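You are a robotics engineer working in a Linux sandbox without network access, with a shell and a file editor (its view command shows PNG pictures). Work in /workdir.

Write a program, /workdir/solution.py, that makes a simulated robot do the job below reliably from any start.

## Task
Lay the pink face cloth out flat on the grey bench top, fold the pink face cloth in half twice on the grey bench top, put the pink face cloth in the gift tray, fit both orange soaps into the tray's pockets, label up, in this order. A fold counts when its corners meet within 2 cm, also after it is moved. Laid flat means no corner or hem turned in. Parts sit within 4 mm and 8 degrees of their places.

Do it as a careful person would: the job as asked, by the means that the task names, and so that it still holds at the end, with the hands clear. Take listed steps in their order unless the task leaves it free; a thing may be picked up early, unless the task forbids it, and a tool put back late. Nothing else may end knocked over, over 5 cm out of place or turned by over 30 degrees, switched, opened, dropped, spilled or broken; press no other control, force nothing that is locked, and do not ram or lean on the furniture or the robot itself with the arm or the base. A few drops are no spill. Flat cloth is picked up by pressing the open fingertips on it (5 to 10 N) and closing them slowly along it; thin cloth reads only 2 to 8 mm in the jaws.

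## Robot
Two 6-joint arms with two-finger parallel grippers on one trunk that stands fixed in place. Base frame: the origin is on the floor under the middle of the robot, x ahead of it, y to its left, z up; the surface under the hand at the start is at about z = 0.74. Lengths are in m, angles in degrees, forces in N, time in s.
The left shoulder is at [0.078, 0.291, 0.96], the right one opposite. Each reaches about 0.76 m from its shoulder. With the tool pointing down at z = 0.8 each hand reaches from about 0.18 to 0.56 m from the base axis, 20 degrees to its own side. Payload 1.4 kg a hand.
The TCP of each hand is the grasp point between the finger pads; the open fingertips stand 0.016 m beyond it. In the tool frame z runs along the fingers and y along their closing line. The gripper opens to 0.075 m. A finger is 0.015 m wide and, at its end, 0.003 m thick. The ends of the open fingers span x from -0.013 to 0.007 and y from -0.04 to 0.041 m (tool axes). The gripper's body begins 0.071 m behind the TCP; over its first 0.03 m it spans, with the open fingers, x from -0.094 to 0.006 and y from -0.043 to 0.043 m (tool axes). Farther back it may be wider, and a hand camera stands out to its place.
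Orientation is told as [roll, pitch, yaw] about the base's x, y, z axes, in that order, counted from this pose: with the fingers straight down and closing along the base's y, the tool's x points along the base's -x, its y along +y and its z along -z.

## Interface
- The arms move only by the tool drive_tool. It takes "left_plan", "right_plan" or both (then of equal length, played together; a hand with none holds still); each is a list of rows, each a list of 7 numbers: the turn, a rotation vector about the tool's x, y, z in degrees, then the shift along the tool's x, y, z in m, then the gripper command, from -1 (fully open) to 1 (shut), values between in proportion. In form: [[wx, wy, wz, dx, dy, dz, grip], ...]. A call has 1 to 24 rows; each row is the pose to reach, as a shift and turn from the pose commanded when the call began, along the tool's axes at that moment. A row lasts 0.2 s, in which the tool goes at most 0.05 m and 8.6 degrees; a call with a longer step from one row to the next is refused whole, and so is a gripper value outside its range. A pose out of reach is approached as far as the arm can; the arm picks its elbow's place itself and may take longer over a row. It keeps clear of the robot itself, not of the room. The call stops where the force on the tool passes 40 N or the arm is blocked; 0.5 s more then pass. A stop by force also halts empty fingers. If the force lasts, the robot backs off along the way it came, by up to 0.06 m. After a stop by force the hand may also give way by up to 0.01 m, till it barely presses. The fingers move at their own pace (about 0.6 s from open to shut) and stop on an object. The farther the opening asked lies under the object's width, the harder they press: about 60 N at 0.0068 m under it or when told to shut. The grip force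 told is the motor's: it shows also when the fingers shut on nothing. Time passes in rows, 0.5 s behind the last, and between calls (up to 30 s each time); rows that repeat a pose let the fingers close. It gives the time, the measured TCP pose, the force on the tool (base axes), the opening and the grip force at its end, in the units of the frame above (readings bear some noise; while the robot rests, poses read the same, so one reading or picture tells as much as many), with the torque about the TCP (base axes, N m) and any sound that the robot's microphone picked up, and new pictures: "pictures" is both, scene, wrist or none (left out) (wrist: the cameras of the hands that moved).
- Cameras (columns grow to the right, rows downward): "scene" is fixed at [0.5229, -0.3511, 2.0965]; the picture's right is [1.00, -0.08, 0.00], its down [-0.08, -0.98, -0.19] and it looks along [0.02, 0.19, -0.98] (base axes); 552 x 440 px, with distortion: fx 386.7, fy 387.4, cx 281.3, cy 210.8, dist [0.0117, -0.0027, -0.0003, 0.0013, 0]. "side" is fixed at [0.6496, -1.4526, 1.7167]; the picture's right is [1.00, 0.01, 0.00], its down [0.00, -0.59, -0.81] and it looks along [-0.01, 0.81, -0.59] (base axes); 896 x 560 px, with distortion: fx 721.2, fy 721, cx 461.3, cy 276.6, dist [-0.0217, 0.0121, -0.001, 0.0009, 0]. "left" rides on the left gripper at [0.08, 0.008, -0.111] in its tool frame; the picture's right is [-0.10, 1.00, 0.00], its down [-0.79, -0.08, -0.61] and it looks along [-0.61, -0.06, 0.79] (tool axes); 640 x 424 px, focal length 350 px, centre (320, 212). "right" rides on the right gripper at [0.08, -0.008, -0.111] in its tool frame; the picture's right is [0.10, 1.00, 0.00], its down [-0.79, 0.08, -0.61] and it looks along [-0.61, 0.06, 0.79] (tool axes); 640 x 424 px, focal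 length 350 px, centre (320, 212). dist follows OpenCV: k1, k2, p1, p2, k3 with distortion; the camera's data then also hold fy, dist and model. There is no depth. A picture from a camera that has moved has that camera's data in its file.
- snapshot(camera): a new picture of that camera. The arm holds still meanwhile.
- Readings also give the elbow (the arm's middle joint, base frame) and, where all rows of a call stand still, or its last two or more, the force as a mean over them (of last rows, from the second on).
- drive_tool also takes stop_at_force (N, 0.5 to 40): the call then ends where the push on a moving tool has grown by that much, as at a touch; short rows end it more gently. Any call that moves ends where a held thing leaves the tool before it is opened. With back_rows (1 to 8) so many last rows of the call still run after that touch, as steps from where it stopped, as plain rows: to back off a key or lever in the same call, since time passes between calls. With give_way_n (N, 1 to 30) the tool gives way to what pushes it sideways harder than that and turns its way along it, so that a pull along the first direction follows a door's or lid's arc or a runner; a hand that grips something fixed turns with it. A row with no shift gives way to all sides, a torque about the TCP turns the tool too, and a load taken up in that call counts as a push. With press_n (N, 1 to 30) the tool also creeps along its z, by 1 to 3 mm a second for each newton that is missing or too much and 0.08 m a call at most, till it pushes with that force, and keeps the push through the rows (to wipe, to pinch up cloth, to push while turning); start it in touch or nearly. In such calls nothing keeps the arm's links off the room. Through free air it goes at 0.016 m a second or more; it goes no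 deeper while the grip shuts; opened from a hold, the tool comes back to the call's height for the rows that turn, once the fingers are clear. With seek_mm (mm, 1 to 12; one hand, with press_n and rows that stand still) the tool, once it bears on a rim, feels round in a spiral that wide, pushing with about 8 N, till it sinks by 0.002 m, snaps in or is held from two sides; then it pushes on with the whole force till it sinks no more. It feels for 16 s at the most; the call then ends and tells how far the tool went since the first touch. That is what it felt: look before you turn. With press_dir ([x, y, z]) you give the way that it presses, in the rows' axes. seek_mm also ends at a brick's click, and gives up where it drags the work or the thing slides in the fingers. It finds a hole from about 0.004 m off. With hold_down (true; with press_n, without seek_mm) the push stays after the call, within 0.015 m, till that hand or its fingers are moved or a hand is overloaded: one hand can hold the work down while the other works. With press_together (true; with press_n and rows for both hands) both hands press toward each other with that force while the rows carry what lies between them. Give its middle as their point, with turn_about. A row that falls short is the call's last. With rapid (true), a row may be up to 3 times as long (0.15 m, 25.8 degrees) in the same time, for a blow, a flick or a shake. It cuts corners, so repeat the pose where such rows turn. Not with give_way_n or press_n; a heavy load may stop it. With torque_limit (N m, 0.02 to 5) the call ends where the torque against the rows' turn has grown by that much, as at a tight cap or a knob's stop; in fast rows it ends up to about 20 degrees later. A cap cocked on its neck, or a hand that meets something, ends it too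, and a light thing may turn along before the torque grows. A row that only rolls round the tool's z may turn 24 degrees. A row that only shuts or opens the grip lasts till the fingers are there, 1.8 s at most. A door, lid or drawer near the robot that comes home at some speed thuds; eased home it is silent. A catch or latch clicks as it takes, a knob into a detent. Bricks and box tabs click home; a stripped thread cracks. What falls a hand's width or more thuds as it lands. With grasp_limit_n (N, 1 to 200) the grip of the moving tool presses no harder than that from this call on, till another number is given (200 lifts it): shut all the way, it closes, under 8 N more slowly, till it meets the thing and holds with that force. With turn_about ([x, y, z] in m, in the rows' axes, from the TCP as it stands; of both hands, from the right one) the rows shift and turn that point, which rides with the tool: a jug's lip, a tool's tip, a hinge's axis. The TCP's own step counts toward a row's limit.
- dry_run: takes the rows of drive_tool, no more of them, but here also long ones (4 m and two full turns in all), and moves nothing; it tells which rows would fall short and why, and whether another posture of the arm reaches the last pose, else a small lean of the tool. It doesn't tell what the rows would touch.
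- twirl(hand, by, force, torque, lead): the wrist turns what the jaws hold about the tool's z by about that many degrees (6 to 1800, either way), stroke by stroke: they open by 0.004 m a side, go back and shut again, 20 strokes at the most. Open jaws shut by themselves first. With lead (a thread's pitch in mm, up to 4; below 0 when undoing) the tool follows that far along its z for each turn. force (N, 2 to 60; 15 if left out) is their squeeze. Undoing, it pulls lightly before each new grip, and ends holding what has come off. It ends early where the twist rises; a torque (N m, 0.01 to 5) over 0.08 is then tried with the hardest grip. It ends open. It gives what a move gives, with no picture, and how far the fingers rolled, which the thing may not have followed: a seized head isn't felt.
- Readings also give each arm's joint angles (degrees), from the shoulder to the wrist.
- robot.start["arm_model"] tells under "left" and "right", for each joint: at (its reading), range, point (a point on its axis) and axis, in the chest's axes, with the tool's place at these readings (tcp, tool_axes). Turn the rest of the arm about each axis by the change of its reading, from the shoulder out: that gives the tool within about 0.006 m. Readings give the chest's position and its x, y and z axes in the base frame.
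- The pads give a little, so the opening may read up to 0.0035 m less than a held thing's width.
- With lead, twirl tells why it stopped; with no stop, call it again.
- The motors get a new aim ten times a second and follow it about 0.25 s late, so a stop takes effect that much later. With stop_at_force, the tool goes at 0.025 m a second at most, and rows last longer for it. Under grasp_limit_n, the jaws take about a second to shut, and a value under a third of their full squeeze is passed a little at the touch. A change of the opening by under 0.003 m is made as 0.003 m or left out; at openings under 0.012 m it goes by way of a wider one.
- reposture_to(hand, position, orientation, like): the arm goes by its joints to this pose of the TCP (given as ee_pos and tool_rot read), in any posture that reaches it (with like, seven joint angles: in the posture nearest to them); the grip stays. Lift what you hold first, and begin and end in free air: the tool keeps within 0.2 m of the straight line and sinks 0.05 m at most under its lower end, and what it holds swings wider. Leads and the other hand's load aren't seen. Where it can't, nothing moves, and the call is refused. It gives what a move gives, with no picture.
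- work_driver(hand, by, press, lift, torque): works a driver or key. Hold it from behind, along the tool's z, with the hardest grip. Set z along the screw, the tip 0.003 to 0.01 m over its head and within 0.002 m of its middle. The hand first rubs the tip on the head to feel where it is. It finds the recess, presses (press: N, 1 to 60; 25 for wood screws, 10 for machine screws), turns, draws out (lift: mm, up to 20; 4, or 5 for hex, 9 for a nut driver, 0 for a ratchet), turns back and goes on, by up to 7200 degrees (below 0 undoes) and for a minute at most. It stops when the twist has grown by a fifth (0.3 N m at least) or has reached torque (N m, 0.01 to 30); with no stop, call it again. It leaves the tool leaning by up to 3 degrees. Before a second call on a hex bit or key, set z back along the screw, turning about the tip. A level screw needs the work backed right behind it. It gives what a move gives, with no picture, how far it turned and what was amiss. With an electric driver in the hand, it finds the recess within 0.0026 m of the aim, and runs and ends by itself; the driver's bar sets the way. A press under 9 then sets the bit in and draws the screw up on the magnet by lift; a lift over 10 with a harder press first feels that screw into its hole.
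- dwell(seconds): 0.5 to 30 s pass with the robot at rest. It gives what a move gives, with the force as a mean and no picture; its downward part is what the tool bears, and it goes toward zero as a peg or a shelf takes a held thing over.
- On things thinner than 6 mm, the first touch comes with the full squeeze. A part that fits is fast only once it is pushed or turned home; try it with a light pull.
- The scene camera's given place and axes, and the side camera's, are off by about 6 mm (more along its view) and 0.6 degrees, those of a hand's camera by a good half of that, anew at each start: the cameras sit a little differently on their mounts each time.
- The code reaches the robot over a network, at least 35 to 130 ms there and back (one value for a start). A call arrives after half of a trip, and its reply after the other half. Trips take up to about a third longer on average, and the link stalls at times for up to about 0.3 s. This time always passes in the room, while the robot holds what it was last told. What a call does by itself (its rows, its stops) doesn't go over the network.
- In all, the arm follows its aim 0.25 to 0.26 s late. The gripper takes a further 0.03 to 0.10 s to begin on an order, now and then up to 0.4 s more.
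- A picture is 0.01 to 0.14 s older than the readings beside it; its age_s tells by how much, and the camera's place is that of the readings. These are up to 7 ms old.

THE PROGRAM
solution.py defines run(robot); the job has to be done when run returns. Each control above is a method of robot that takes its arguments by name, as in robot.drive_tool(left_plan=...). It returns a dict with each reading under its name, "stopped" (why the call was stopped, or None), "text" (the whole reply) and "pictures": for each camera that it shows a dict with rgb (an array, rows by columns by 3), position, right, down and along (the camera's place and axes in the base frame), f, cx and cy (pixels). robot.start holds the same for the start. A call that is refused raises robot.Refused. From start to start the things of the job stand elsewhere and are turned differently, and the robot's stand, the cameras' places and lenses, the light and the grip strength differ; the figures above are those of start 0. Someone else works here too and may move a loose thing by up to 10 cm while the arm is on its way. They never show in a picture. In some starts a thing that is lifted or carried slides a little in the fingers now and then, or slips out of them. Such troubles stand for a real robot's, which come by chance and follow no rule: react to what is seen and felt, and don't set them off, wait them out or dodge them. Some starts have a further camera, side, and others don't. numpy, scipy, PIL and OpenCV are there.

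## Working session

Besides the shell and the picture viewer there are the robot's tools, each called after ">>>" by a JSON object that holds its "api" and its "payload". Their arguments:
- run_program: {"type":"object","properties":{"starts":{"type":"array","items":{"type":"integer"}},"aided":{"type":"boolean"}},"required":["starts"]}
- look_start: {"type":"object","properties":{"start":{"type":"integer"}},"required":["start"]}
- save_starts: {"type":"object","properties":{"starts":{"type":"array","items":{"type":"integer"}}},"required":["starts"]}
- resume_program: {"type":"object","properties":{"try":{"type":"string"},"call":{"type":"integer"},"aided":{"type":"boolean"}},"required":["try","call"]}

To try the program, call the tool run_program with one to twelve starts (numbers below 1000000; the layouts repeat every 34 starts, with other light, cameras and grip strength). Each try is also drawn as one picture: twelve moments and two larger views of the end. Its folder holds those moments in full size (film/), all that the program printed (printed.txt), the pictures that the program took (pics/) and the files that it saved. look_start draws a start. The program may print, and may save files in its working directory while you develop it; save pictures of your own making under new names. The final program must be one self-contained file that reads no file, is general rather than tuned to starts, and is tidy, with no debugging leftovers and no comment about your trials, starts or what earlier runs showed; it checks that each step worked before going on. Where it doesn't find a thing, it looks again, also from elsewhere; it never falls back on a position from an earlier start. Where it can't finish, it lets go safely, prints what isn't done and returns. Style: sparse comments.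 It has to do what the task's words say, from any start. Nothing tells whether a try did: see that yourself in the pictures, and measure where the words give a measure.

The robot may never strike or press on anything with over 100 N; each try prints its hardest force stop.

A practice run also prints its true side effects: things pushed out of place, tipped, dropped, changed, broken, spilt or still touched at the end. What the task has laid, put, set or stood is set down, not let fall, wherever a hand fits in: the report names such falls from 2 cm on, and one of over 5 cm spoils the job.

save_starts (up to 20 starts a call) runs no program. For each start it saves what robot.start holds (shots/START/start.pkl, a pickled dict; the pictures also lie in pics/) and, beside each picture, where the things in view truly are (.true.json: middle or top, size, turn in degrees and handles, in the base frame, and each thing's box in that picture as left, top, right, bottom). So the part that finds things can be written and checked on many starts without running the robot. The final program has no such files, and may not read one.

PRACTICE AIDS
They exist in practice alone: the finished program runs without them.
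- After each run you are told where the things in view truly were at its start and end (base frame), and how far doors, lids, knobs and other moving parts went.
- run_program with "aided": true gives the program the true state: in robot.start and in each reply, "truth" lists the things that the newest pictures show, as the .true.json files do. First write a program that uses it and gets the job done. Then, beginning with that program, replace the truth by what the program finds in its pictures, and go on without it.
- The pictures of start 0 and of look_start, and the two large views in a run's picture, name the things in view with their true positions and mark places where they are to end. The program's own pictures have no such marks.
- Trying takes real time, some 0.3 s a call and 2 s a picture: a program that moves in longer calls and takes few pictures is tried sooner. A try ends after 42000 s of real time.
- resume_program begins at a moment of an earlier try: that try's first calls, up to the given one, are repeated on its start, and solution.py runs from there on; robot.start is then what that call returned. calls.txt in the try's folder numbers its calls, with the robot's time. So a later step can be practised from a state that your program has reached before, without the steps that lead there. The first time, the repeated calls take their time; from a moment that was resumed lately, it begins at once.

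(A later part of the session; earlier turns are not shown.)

```bash
cd /workdir; wc -l src/*.py | tail -20; cat t2.py; cat t1.py
```

```text
    49 src/x40.py
    39 src/x41.py
    63 src/x42.py
    46 src/x43.py
     3 src/x43d.py
    25 src/x44.py
    19 src/x45.py
    11 src/x46.py
    28 src/x47.py
    20 src/x48.py
    15 src/x50.py
    10 src/x51.py
    14 src/x52.py
    13 src/x53.py
    17 src/x54.py
    47 src/x55.py
    73 src/x56.py
    21 src/x9.py
   114 src/z_dev.py
  3705 total
exec(open('t1.py').read())
d='runs/090_start250/pics/'
v=load(d+'277_scene.png'); 
region = cv2.fillConvexPoly(np.zeros_like(v.seen), v.pixels([[0.3, -0.3, BENCH], [0.75, -0.3, BENCH], [0.75, 0.35, BENCH], [0.3, 0.35, BENCH]]).astype(np.int32), 1); v.balance(region)
print([dev_pose(s) for s in find_soaps(v)],DBG); DBG.clear()
S=find_standing(v); print([dev_pose(s) for s in S],DBG); DBG.clear()
for n in ('279_right','286_right'):
    v=load(d+n+'.png'); xy=S[0][0][:2]
    print([dev_pose(s) for s in find_soaps(v,xy-0.17,xy+0.17,0.744,0.25)],DBG); DBG.clear()
    for g in find_standing(v,xy-0.17,xy+0.17,0.742):
        f=sight_soap(v,g,least=0); print(n,dev_pose(g),dev_pose(f),DBG); DBG.clear()
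# gate
out=[]
for run,f,P,grey in pickle.load(open('v/gate.pkl','rb'))[:40]:
    v=load(f); v.grey=grey; u=heading(bearing(v.axes[0])-5.7); g=corner_gap(v,P[:,:2].mean(0),u,0.029)
    out.append((g and round(g*1000),round(1000*max(norm(P[k,:2]-P[3,:2]) for k in (1,2)))))
print(out)
import re,glob,json,sys,numpy as np,pickle
exec(open('solution.py').read().split("real_run=run")[0].replace("open('log.txt', 'w')","open('/dev/null','w')"))
def load(f):
    j=json.load(open(f[:-3]+'json')); j['rgb']=cv2.imread(f)[...,::-1]; v=View(j); v.balance(v.seen); return v
```

```bash
cd /workdir; cat src/d_things.py; cat src/f_soap.py
```

```text
# ---------------------------------------------------------------- the tray and the soaps

# The tray's frame lies at the middle of its rim, x toward the pockets; a soap's at its centre, x lengthwise.
TRAY = np.array([0.134, 0.103, 0.032])
WALL, DIVIDER = 0.006, 0.069
BED, HALF_BED = np.array([-0.031, 0, -0.027]), 0.097
POCKETS = np.array([[0.1, 0.0462, -0.003], [0.1, -0.0462, -0.003]])
LIP, POCKET_DEPTH = np.array([0.022, 0.0277, 0]), 0.008
SOAP, ROUND, BAND = np.array([0.026, 0.02, 0.01]), 0.0018, 0.0143
# A soap's stance is the number of its axis that points up.
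ON_END, ON_EDGE, FLAT = range(3)
STANCES = np.roll(np.eye(3), 1, 1), rx(math.pi / 2), np.eye(3)
CUBE = np.array([[x, y, z] for x in (1, -1) for y in (1, -1) for z in (1, -1)])
BRIGHT, WARM, WOODEN = np.array([[0.4, 0.4, 0.4], [1, 0, -1], [1, 1, -1]])


def level_pose(xy, z, yaw):
    return np.array([xy[0], xy[1], z]), rz(math.radians(yaw))


def points_of(pose, points):
    return pose[0] + np.asarray(points, float) @ pose[1].T


def within(frame, pose):
    """A pose as told in another's frame."""
    return frame[1].T @ (pose[0] - frame[0]), frame[1].T @ pose[1]


def carried(frame, pose):
    return frame[0] + frame[1] @ pose[0], frame[1] @ pose[1]


def tray_edges():
    """Edges as (start, end, the way across them, the colour that is lost on crossing)."""
    x, y = TRAY[:2] - WALL / 2
    bars = [((-x, y, 0), (x, y, 0)), ((x, y, 0), (x, -y, 0)), ((x, -y, 0), (-x, -y, 0)),
            ((-x, -y, 0), (-x, y, 0)), ((DIVIDER, y, 0), (DIVIDER, -y, 0))]
    edges = []
    for a, b in np.array(bars):
        run = unit(b - a) * WALL
        for out in (np.cross(run, UP), np.cross(UP, run)):
            edges.append((a + run + out / 2, b - run + out / 2, out, WOODEN))
    for pocket, side in itertools.product(POCKETS, ((1, 0, 0), (-1, 0, 0), (0, 1, 0), (0, -1, 0))):
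        middle, run = pocket + side * LIP, 0.9 * np.cross(side, UP) * LIP
        edges.append((middle - run, middle + run, -np.array(side), BRIGHT))
    return edges


def soap_edges(eye, sunk):
    """The edges of a soap that are seen from `eye`, a point in its frame; a pocket hides the foot of a `sunk` one."""
    x, y, z = np.eye(3)
    core, edges = SOAP - ROUND, []
    faces = [s * axis for axis in (z, y, x) for s in (1, -1)]
    shown = [face @ eye > abs(face) @ SOAP + 0.05 * norm(eye) for face in faces]
    for i, face in enumerate(faces):
        for j, other in enumerate(faces):
            if not shown[i] or face @ other or shown[j] and i > 0:
                continue
            run, axis = np.cross(face, other), (face + other) * core
            out = unit(face + other) if shown[j] else unit(np.cross(run, eye - axis))
            middle, end = axis + ROUND * out * np.sign(out @ (face + other)), abs(run) @ core
            spans = [(-end, -BAND - 0.001), (BAND + 0.001, end)] if run @ x else [(-end, end)]
            if shown[j]:
                spans = [(0.002 - BAND, BAND - 0.002)] if run @ x else spans
            edges += [(middle + a * run, middle + b * run, other, BRIGHT if shown[j] else WARM) for a, b in spans]
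        if shown[i] and not face @ x:
            run = np.cross(face, x) * core
            edges += [(face * SOAP + s * BAND * x - run, face * SOAP + s * BAND * x + run, -s * x, WARM)
                      for s in (1, -1)]
    floor = np.array([-1, -1, -0.002 if sunk else -1])
    return [(np.maximum(a, floor), np.maximum(b, floor), *rest) for a, b, *rest in edges if max(a[2], b[2]) > floor[2]]


def fit_edges(view, edges, pose, doubt, step, blurs):
    """Pull a pose, known to `doubt` (shifts, turns), onto the picture's edges: (share of them found, pose)."""
    rows = [(a + f * (b - a), unit(b - a), unit(out), colour) for a, b, out, colour in edges
            for f in np.linspace(0, 1, int(norm(b - a) / step) + 2)]
    points, tangents, outs, colours = map(np.array, zip(*rows))
    image = cv2.GaussianBlur(view.rgb / view.grey.astype(np.float32), (0, 0), 0.7)
    prior = np.diag(1 / np.r_[doubt[:3], np.radians(doubt[3:])] ** 2)
    x = np.zeros(6)

    def moved(x):
        return pose[0] + x[:3], turn_of(x[3:]) @ pose[1]

    def project(x, offset=0):
        return view.pixels(points_of(moved(x), points + offset))

    def drops(at, normal, offsets):
        uv = (at[:, None] + offsets[:, None] * normal[:, None]).astype(np.float32)
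        gap = (1.2 * normal[:, None]).astype(np.float32)
        before, after = (cv2.remap(image, uv + s * gap, None, cv2.INTER_LINEAR) for s in (-1, 1))
        seen = np.minimum(*(cv2.remap(view.seen, uv + 2 * s * gap, None, cv2.INTER_NEAREST) for s in (-1, 1)))
        return np.maximum(((before - after) * colours[:, None]).sum(-1), 0) * seen, seen

    for blur in blurs:
        at = project(x)
        normal = (project(x, 1e-3 * tangents) - at)[:, ::-1] * [1, -1]
        normal *= np.sign((normal * (project(x, 1e-3 * outs) - at)).sum(1, keepdims=True))
        normal /= np.linalg.norm(normal, axis=1, keepdims=True) + 1e-9
        offsets = np.arange(-2 * blur - 1, 2 * blur + 1.1, 0.5)
        pull = drops(at, normal, offsets)[0] ** 3 * np.exp(-0.5 * (offsets / blur) ** 2)
        shift = pull @ offsets / (pull.sum(1) + 1e-9)
        weight = np.minimum(np.cbrt(pull.max(1)) / 0.15, 1) ** 2 / (blur ** 2 + 2 * shift ** 2) / 4
        J = np.stack([((project(x + d) - at) * normal).sum(1) / 1e-4 for d in 1e-4 * np.eye(6)], 1)
        x += np.linalg.solve(J.T * weight @ J + prior, J.T @ (weight * shift) * 1.3 - prior @ x)
    drop, seen = drops(project(x), normal, np.zeros(1))
    return float(np.minimum(drop / 0.12, 1).sum() / max(seen.sum(), 0.25 * len(seen))), moved(x)


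def fit_tray(view, pose, doubt, blurs=(8, 6, 5, 4, 3, 3, 2, 2, 1.5, 1.5, 1.5)):
    return fit_edges(view, tray_edges(), pose, doubt, 0.003, blurs)


def fit_soap(view, pose, doubt, sunk):
    for stage in ((8, 6, 5, 4, 3, 3, 2, 2), (2, 1.5, 1.5, 1.5)):
        edges = soap_edges(pose[1].T @ (view.at - pose[0]), sunk)
        if not edges:
            return 0.0, pose
        score, pose = fit_edges(view, edges, pose, doubt, 0.0012, stage)
    return score, pose


def best_of(fits):
    return max(fits, key=lambda fit: fit[0])


def rough_tray(view, low, high, yaws, least=0.2):
    """The place and yaw, but for a half turn, at which the tray's outline best fits the wood in view."""
    patch = Patch(view, low, high, 0.004, BENCH + 0.02)
    wood, (a, b) = (2 * patch.wood() - 1) * patch.seen * (1 - patch.pink()), TRAY[:2]
    margin = [(s * (a + 0.02), 0, 0.015, b) for s in (1, -1)] + [(0, s * (b + 0.02), a, 0.015) for s in (1, -1)]
    scores = np.array([patch.mean_over(wood, yaw, (0, 0, a, b)) - 0.5 * patch.mean_over(wood, yaw, *margin)
                       for yaw in yaws])
    k, row, column = np.unravel_index(scores.argmax(), scores.shape)
    DBG['rough'] = round(float(scores.max()), 2)  #DEV
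    return (patch.xy[row, column], yaws[k]) if scores.max() > least else None


def find_tray(view):
    """The tray's pose in a fixed camera's picture, or None."""
    rough = rough_tray(view, (0.05, -0.85), (1.0, 0.75), np.arange(0, 180, 5))
    if rough is None:
        return None
    score, pose = best_of(fit_tray(view, level_pose(rough[0], BENCH + TRAY[2], rough[1] + flip),
                                   (0.02, 0.02, 0.005, 0.3, 0.3, 5), (4, 3, 3, 2, 2, 1.5, 1.5))
                          for flip in (0, 180))
    DBG['tray'] = DBG['rough'], score  #DEV
    return pose if score > 0.35 else None


def follow_tray(view, pose):
    """The tray's pose if it has been pushed away from `pose`, else None; a hand may hide half of it."""
    xy, doubt = pose[0][:2], (0.02, 0.02, 0.002, 0.3, 0.3, 3)
    place, yaw = rough_tray(view, xy - 0.3, xy + 0.3, bearing(pose[1][:, 0]) + np.arange(-10, 11, 5), -math.inf)
    starts = [pose] + [level_pose(place + 0.012 * k * heading(yaw + 90 * i), pose[0][2], yaw)
                       for i, k in ((0, 0), (0, 1), (1, 1), (2, 1), (3, 1))]
    old, *others = [fit_tray(view, start, doubt, (4, 3, 3, 2, 2, 1.5, 1.5)) for start in starts]
    score, new = best_of([(old[0] + 0.06, old[1]), *others])
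    DBG['follow'] = round(old[0], 2), round(score, 2)  #DEV
    return new if score > 0.3 and norm(new[0] - pose[0]) > 0.015 else None


def sight_tray(view, guess, least=0.62):
    """The tray's full pose in a hand camera's picture, or None."""
    doubt = (0.02, 0.02, 0.012, 4, 4, 5)
    fits = [fit_tray(view, guess, doubt)]
    if fits[0][0] < 0.85:
        rough = rough_tray(view, guess[0][:2] - 0.3, guess[0][:2] + 0.3,
                           bearing(guess[1][:, 0]) + np.arange(-30, 31, 5))
        for dx, dy in [(0, 0), (1, 0), (-1, 0), (0, 1), (0, -1), (1, 1), (1, -1), (-1, 1), (-1, -1)] if rough else []:
            start = level_pose(rough[0] + 0.011 * np.array([dx, dy]), BENCH + TRAY[2], rough[1])
            fits.append(fit_tray(view, start, doubt, (14, 12, 10, 8, 8, 6, 6, 5, 4, 3, 3, 2, 2, 1.5, 1.5)))
    score, pose = best_of(fits)
    DBG['tray'] = [round(f[0], 2) for f in fits]  #DEV
    return pose if score > least else None


def sight_soap(view, guess, spread=0.008, sunk=False, least=0.6):
    """The full pose of a soap that lies about at `guess`, or None."""
    doubt = (0.01, 0.01, 0.008, 4, 4, 10)
    offsets = [(0, 0, 0), (1, 0, 0), (-1, 0, 0), (0, 1, 0), (0, -1, 0), (0, 0, 1), (0, 0, -1)]
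    fits = [fit_soap(view, (guess[0] + spread * np.array(offset), guess[1]), doubt, sunk) for offset in offsets]
    score, pose = best_of(fits)
    DBG['soap'] = [round(f[0], 2) for f in fits]  #DEV
    return pose if score > least else None


def stance_of(soap):
    return int(np.argmax(abs(soap[1][2])))


def foot_of(soap):
    """The point under a resting soap."""
    return soap[0] - SOAP[stance_of(soap)] * UP


def axis_of(soap):
    """The longer one of a resting soap's level axes."""
    return soap[1] @ STANCES[stance_of(soap)][0]


def resting(foot, yaw, stance):
    return foot + SOAP[stance] * UP, rz(math.radians(yaw)) @ STANCES[stance]


def rolled(soap):
    """A soap's pose after it has rolled on the spot, from a face onto its edge or else onto a face."""
    stance = stance_of(soap)
    return resting(foot_of(soap), bearing(axis_of(soap)) + 90 * (stance == ON_END), ON_EDGE if stance == FLAT else FLAT)


def shows_label(view, soap):
    """Whether a soap lies with the label's green stripe on top."""
    face = SOAP * [(x, y, 1) for x in np.linspace(-0.45, 0.45, 10) for y in np.linspace(-0.9, 0.9, 19)]
    uv = view.pixels(points_of(soap, face)).astype(np.float32)
    red, green, _ = (cv2.remap(view.rgb, uv[None], None, cv2.INTER_LINEAR)[0] / view.grey).T
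    DBG['label'] = round(float(np.mean(green > 1.2 * red)), 2)  #DEV
    return stance_of(soap) == FLAT and np.mean(green > 1.2 * red) > 0.04


def best_places(patch, scores, least):
    """The few best of the places that are scored for each yaw: (xy, yaw)."""
    best, found = np.max(scores, 0), []
    while best.max() > least and len(found) < 4:
        row, column = np.unravel_index(best.argmax(), best.shape)
        DBG.setdefault('soaps', []).append(round(float(best.max()), 2))  #DEV
        found.append((patch.xy[row, column], np.argmax([s[row, column] for s in scores]) * 180 / len(scores)))
        best[np.linalg.norm(patch.xy - found[-1][0], axis=2) < 0.055] = 0
    DBG.setdefault('soaps', []).append(-round(float(best.max()), 2))  #DEV
    return found


def find_soaps(view, low=(0.1, -0.7), high=(0.78, 0.6), z=BENCH + 0.004, share=0.0):
    """Rough poses of the soaps that lie at a height, those that show their label first."""
    patch = Patch(view, low, high, 0.002, z + 2 * SOAP[FLAT])
    orange = ramp(patch.red + patch.yellow, 0, 0.9) * patch.seen
    green = ramp(patch.red, 0, -0.4) * (patch.yellow > -0.02) * patch.seen
    middle, half, scores = (SOAP[0] + BAND) / 2, (SOAP[0] - BAND) / 2, []
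    for yaw in range(0, 180, 10):
        ends = np.minimum(*(patch.mean_over(orange, yaw, (s * middle, 0, half, SOAP[1])) for s in (1, -1)))
        band = patch.mean_over(orange, yaw, (0, 0, BAND - 0.003, SOAP[1]))
        stripe = np.maximum(*(patch.mean_over(green, yaw, (0, s * 0.015, 0.012, 0.005)) for s in (1, -1)))
        scores.append(np.maximum(ends - band, 0) * (0.25 + ramp(stripe, 0.02, 0.3)))
    return [resting(np.r_[xy, z], yaw, FLAT)
            for xy, yaw in best_places(patch, scores, max(0.045, share * np.max(scores)))]


def find_standing(view, low=(0.1, -0.7), high=(0.78, 0.6), z=BENCH + 0.002):
    """Rough poses of the soaps that stand on an end."""
    patch = Patch(view, low, high, 0.002, z + 2 * SOAP[ON_END])
    orange, (a, b), scores = ramp(patch.red + patch.yellow, 0.3, 1.1) * patch.seen, SOAP[1:], []
    margin = [(s * (a + 0.009), 0, 0.004, b) for s in (1, -1)] + [(0, s * (b + 0.009), a, 0.004) for s in (1, -1)]
    for yaw in range(0, 180, 10):
        scores.append(patch.mean_over(orange, yaw, (0, 0, a, b)) - patch.mean_over(orange, yaw, *margin))
    return [resting(np.r_[xy, z], yaw, ON_END) for xy, yaw in best_places(patch, scores, 0.45)]


DBG = {}  #DEV

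# ---------------------------------------------------------------- the soaps

def seat_of(tray, pocket, flip=0, lift=0.0):
    """The pose of a soap in a pocket, or `lift` above that."""
    return carried(tray, (POCKETS[pocket] + UP * (SOAP[2] - POCKET_DEPTH + lift), rz(math.radians(90 + flip))))


def hold_of(soap, yaw, pitch):
    """How a resting soap comes to lie in a hand that is turned by `yaw` from its axis."""
    R = tool(yaw, pitch)
    return within((-TIP * R[:, 2] + 0.009 * abs(R[2, 0]) * UP, R), (np.zeros(3), STANCES[stance_of(soap)]))


def hand_for(soap, held):
    """The hand's pose that puts a soap, `held` so in its frame, at a pose."""
    R = soap[1] @ held[1].T
    return soap[0] - R @ held[0], R


def width_of(held):
    return 2 * abs(held[1][1]) @ SOAP


def misfit(soap, tray, pocket):
    """How a soap lies off its seat: the shift in the tray's axes, the yaw and the tilt."""
    p, R = within(seat_of(tray, pocket), soap)
    return p, wrap(bearing(R[:, 0]), 180), math.degrees(math.acos(min(R[2, 2], 1)))


class Soaps:
    def __init__(self, rig, cloth):
        self.rig, self.cloth = rig, cloth
        self.seated, self.missed, self.tried = set(), [], []
        self.taken = self.found = None

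    def clearing(self):
        """Where the cloth has lain."""
        return self.cloth.place(0.05, -0.07)

    def is_placed(self, soap, tray):
        return any(norm(misfit(soap, tray, k)[0][:2]) < 0.04 for k in self.seated)

    def survey(self):
        """The tray and the soap that is to go next."""
        def loose(view):
            return [soap for soap in find_soaps(view) + find_standing(view) if not self.is_placed(soap, tray)
                    and sum(norm(soap[0][:2] - xy) < 0.04 for xy in self.missed) < 2]

        tray = self.rig.search(find_tray, 'the tray')
        soaps, self.found = [self.found] if self.found else self.rig.search(loose, 'a soap'), None
        log('SURVEY', NOW[0], tray[0], round(bearing(tray[1][:, 0])), [s[0] for s in soaps], DBG); DBG.clear()  #DEV
        return tray, min(soaps, key=lambda soap: norm(soap[0][:2] - self.clearing()) > 0.06)

    def plan(self, soap, goals):
        """The easiest way to take a soap to one of the goals: (hand, grasp, the goal's key), or None."""
        def strain(hand, p, R):
            out = np.r_[unit(p[:2] - base_of(hand)[:2]), 0]
            if not reaches(hand, p, R):
                return math.inf
            return 5 * sum(not reaches(hand, p + k * out + z * UP, R)
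                           for k, z in ((-0.01, -0.01), (-0.025, 0), (0.015, 0.02), (0.03, 0.04)))

        plans = []
        for hand, yaw, pitch in itertools.product(HANDS, (90, -90, 0, 180), range(-36, 41, 4)):
            held = hold_of(soap, yaw, pitch)
            cost = (0.6 * abs(pitch) + 6 * (yaw % 180 == 0) + strain(hand, *hand_for(soap, held))
                    + 12 * sum((h, y) == (hand, yaw) and abs(p - pitch) < 6 for h, y, p in self.tried))
            for key, goal in goals.items() if cost < math.inf and width_of(held) > 0.03 else ():
                plans.append((cost + strain(hand, *hand_for(goal, held)), hand, (yaw, pitch), key))
        plans = [p for p in plans if p[0] < math.inf]
        return min(plans, key=lambda p: p[0])[1:] if plans else None

    def reach(self, hand, soap, held, lift=0.0):
        p, R = hand_for(soap, held)
        end = tips(p, R)
        return leaning(hand, end[:2], end[2] - BENCH + lift, R)

    def bring(self, hand, pose, step=0.012, within=0.001):
        """Go to a pose with care and take a picture there."""
        done = self.rig.move({hand: [(*pose, None)]}, step=step, hold=1)
        self.rig.settle([hand], within, 3)
        self.rig.stay([hand], pictures='wrist')
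        dev_show(self.rig, hand, 'bring')  #DEV
        return done

    def look_for(self, hand, soap, tray):
        """The soap nearest to where one is expected, as the hand's camera sees it, or None."""
        view, foot = self.rig.hand_view(hand), foot_of(soap)
        area = foot[:2] - 0.17, foot[:2] + 0.17, foot[2]
        rough = sorted(find_soaps(view, *area, 0.25) + find_standing(view, *area), key=lambda s: norm(foot_of(s) - foot))
        for p, R in rough + [soap]:
            guess = p, rz(math.pi * (axis_of((p, R)) @ axis_of(soap) < 0)) @ R
            found = (sight_soap(view, guess, least=0.9) or sight_soap(view, rolled(guess), least=0.9)
                     or sight_soap(view, guess, least=0.6 if stance_of(guess) == FLAT else 0.75))
            log('  soap', guess[0], DBG, None if found is None else dev_pose(found)); DBG.clear()  #DEV
            if found and not self.is_placed(found, tray):
                return found
        return None

    def find(self, hand, soap, grasp, tray):
        """Bring the open hand just over a soap by sight; returns the soap's pose, or None."""
        held = hold_of(soap, *grasp)
        self.rig.travel({hand: self.reach(hand, soap, held, 0.11)}, width_of(held) + 0.018,
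                        then={hand: [(*self.reach(hand, soap, held, 0.075), None)]}, hold=1, pictures='wrist')
        for look in range(4):
            seen = self.look_for(hand, soap, tray)
            if seen is None:
                return None
            soap, moved = seen, norm(seen[0] - soap[0])
            if look and moved < 0.008:
                break
            height = SOAP[stance_of(soap)] + (0.05 if moved > 0.06 else 0.016)
            self.bring(hand, self.reach(hand, soap, hold_of(soap, *grasp), height), 0.02, 0.002)
        return soap

    def take(self, hand, soap, grasp, deeper=0.0):
        """Grip the soap under the hand and lift it; returns how it then lies in the hand, or None."""
        rig, held = self.rig, hold_of(soap, *grasp)
        for _ in range(2):
            self.bring(hand, self.reach(hand, soap, held, -deeper), 0.008, 0.002)
            seen = sight_soap(rig.hand_view(hand), soap, least=0.85)
            log('  at soap', dev_pose(within(rig.pose(hand), seen or soap)), 'want', dev_pose(held), DBG); DBG.clear()  #DEV
            if not seen or norm(seen[0] - soap[0]) < 0.006:
                break
            soap = seen
        wide, self.taken = rig.arms[hand].width, (held, foot_of(soap), rig.arms[hand].goal[1])
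        rig.grip([hand], 0.0, hold=3, grasp_limit_n=20)
        dev_show(rig, hand, 'grip')  #DEV
        if abs(rig.width(hand) - width_of(held)) > 0.006:
            rig.grip([hand], wide, hold=2)
            return None
        if not rig.move({hand: [(*self.reach(hand, soap, held, 0.056), None)]}, step=0.014, hold=1, pictures='wrist'):
            return None
        return self.in_hand(hand, rig.hand_view(hand), held)

    def in_hand(self, hand, view, held):
        """How the soap now lies in the hand; None if it is gone."""
        if self.rig.width(hand) < 0.03:
            return None
        pose = self.rig.pose(hand)
        seen = sight_soap(view, carried(pose, held), 0.005)
        log('  held', None if seen is None else dev_pose(within(pose, seen)), DBG); DBG.clear()  #DEV
        return held if seen is None else within(pose, seen)

    def take_stock(self, hand, held, tray, sunk):
        """How the soap lies in the hand and where the tray is, by the last picture; None if either is lost."""
        view = self.rig.hand_view(hand)
        seen = self.in_hand(hand, view, held)
        if seen is None:
            return None
        # Down in the tray, the soap's edges are easily mixed up with the wood's.
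        held = held if sunk else seen
        view.hide(points_of(carried(self.rig.pose(hand), held), CUBE * (SOAP + 0.001)))
        tray = sight_tray(view, tray)
        log('  tray', None if tray is None else dev_pose(tray), DBG); DBG.clear()  #DEV
        return tray and (held, tray)

    def set_in(self, hand, held, tray, pocket, flip):
        """Steer the held soap over the pocket by sight and circle it in; returns the tray's pose, or None."""
        rig = self.rig

        def at(xy, height):
            p, R = seat_of(tray, pocket, flip, POCKET_DEPTH + height)
            return self.reach(hand, (p + np.r_[xy, 0], R), held)

        if not rig.travel({hand: at((0, 0), 0.037)}, hold=1, pictures='wrist'):
            return None
        looks, pushes, pushed = 0, 0, False
        while pushes < 6 and looks < 8:
            stock = self.take_stock(hand, held, tray, pushed)
            if stock is None:
                return None
            held, tray = stock
            soap = carried(rig.pose(hand), held)
            off, yaw, tilt = misfit(soap, tray, pocket)
            log(f'  MISFIT {off * 1000} {yaw:.1f} {tilt:.1f} | {dev_misfit()}')  #DEV
            bias = 0.002 * bool(pushes) * heading(120 * pushes)
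            looks += 1
            if pushed and off[2] < POCKET_DEPTH - 0.0028 and abs(off[:2]).max() < 0.0035:
                rig.grip([hand], rig.width(hand) + 0.009, hold=2)
                rig.move({hand: [(*self.reach(hand, soap, held, 0.035), None)]}, step=0.01, hold=1, pictures='wrist')
                return tray
            if pushed:
                rig.move({hand: [(*at(bias, 0.012), None)]}, step=0.01)
                looks, pushes, pushed = 0, pushes + 1, False
            elif (off[2] < POCKET_DEPTH + 0.01 and abs(yaw) < 2 + 0.5 * looks
                  and norm(soap[0][:2] - seat_of(tray, pocket)[0][:2] - bias) < 0.001 + 0.0004 * looks):
                radii = np.array([0, 2, 3, 4, 4, 5, 5, 6, 6, 7, 7, 7, 6, 5, 4, 2, 0]) / 1000
                rig.move({hand: [(*at(bias + r * heading(51 * k), -0.003 - 0.0005 * k), None)
                                 for k, r in enumerate(radii)]}, step=0.007, hold=1, pictures='wrist')
                dev_show(rig, hand, 'lower')  #DEV
                looks, pushed = 0, True
                continue
            self.bring(hand, at(bias, 0.02 if norm(off[:2]) > 0.015 else 0.006))
        return None

    def put_down(self, hand, held, foot, R):
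        """Set the held soap down over a point of the bench, with the hand turned as near to R as it can be."""
        rig, turn = self.rig, leaning(hand, foot[:2], 0.0, R)[1] @ held[1]
        soap = foot + abs(turn[2]) @ SOAP * UP, turn
        rig.rise([hand], 0.07)
        rig.travel({hand: self.reach(hand, soap, held, 0.06)})
        rig.move({hand: [(*self.reach(hand, soap, held, -0.002), None)]}, step=0.01, hold=1)
        dev_show(rig, hand, 'down')  #DEV
        rig.grip([hand], rig.width(hand) + 0.015, hold=2)
        rig.rise([hand], 0.1)

    def is_seated(self, hand, tray, pocket):
        view = self.rig.hand_view(hand)
        soap, tray = sight_soap(view, seat_of(tray, pocket), 0.004, True), sight_tray(view, tray)
        if soap is None or tray is None:
            log('  SEATED?', DBG); DBG.clear()  #DEV
            return False
        off, yaw, tilt = misfit(soap, tray, pocket)
        log(f'  SEATED {off * 1000} {yaw:.1f} {tilt:.1f} | {dev_misfit()}', DBG); DBG.clear()  #DEV
        return abs(off[:2]).max() < 0.004 and off[2] < 0.0025 and abs(yaw) < 6 and tilt < 10

    def set_out(self, hand, held):
        """Set the held soap down in the clearing, its axis toward the left arm; returns its rough pose."""
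        xy, R = self.clearing(), self.rig.arms[hand].goal[1]
        own, wanted = (bearing(xy - base_of(h)[:2]) for h in (hand, 'left'))
        soap = carried(self.rig.arms[hand].goal, held)
        yaw = own + wrap(wanted - own + yaw_of(R) - bearing(axis_of(soap)), 180)
        log('SETOUT', hand, round(yaw), round(pitch_of(R)))  #DEV
        self.put_down(hand, held, np.r_[xy, BENCH + self.cloth.lift[hand]], tool(yaw, pitch_of(R)))
        return resting(np.r_[xy, BENCH], wanted, stance_of(soap))

    def turn_up(self, soap, tray):
        """Roll a soap on till its label shows: it is taken leaning one way and left leaning the other."""
        rig, hand = self.rig, 'left'
        rig.park(['right'])
        for _ in range(4):
            soap = self.find(hand, soap, (90, 0), tray)
            if not soap or shows_label(rig.hand_view(hand), soap):
                return
            log('TIP', stance_of(soap), DBG, [(s['centre'], s['tilt']) for s in TRUTH.get('soaps', [])]); DBG.clear()  #DEV
            held = self.take(hand, soap, (90, 40), 0.003)
            if not held:
                return
            R = rig.arms[hand].goal[1]
            self.put_down(hand, held, foot_of(soap), tool(yaw_of(R), pitch_of(R) - 78))
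            if stance_of(soap) == ON_END:
                return
            soap = rolled(soap)

    def move_one(self, rough, tray, hand, grasp, seat):
        """Take a soap to its seat; one that has none in reach, or hides its label, goes to the clearing."""
        log('PLAN', hand, grasp, seat)  #DEV
        rig, soap = self.rig, self.find(hand, rough, grasp, tray)
        if not soap:
            log('NOTE missed')  #DEV
            return self.missed.append(rough[0][:2])
        if stance_of(soap) != stance_of(rough):
            self.found = soap
            return
        upright = shows_label(rig.hand_view(hand), soap)
        log('  LABEL' if upright else 'NOTE no label', DBG); DBG.clear()  #DEV
        held = self.take(hand, soap, grasp)
        if held and not upright:
            self.turn_up(self.set_out(hand, held), tray)
        elif held and not seat:
            self.set_out(hand, held)
        elif held:
            tray = self.set_in(hand, held, tray, *seat)
            if tray and self.is_seated(hand, tray, seat[0]):
                self.seated.add(seat[0])

    def attempt(self, soap, tray, hand, grasp, seat):
        """Try to move a soap; whatever is still held after that is set down where it was taken."""
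        rig, before = self.rig, len(self.seated)
        try:
            self.move_one(soap, tray, hand, grasp, seat)
        except (Failed, rig.robot.Refused) as why:
            print(f'A step was cut short: {why}')
            log('NOTE cut short', why)  #DEV
        self.tried = [] if len(self.seated) > before else self.tried + [(hand, *grasp)]
        rig.stay(HANDS, 2)
        for side in HANDS:
            if rig.width(side) > 0.03 and rig.squeeze(side) > 3:
                rig.rise([side], 0.09)
                self.put_down(side, *self.taken)

    def fill(self):
        for _ in range(18):
            tray, soap = self.survey()
            seats = {seat: seat_of(tray, *seat) for seat in itertools.product({0, 1} - self.seated, (0, 180))}
            plan = stance_of(soap) == FLAT and self.plan(soap, seats) or self.plan(soap, {None: soap})
            if plan:
                self.attempt(soap, tray, *plan)
            else:
                self.missed.append(soap[0][:2])
            if len(self.seated) == 2:
                return
        raise Failed(f'{2 - len(self.seated)} of the soaps not seated')
```

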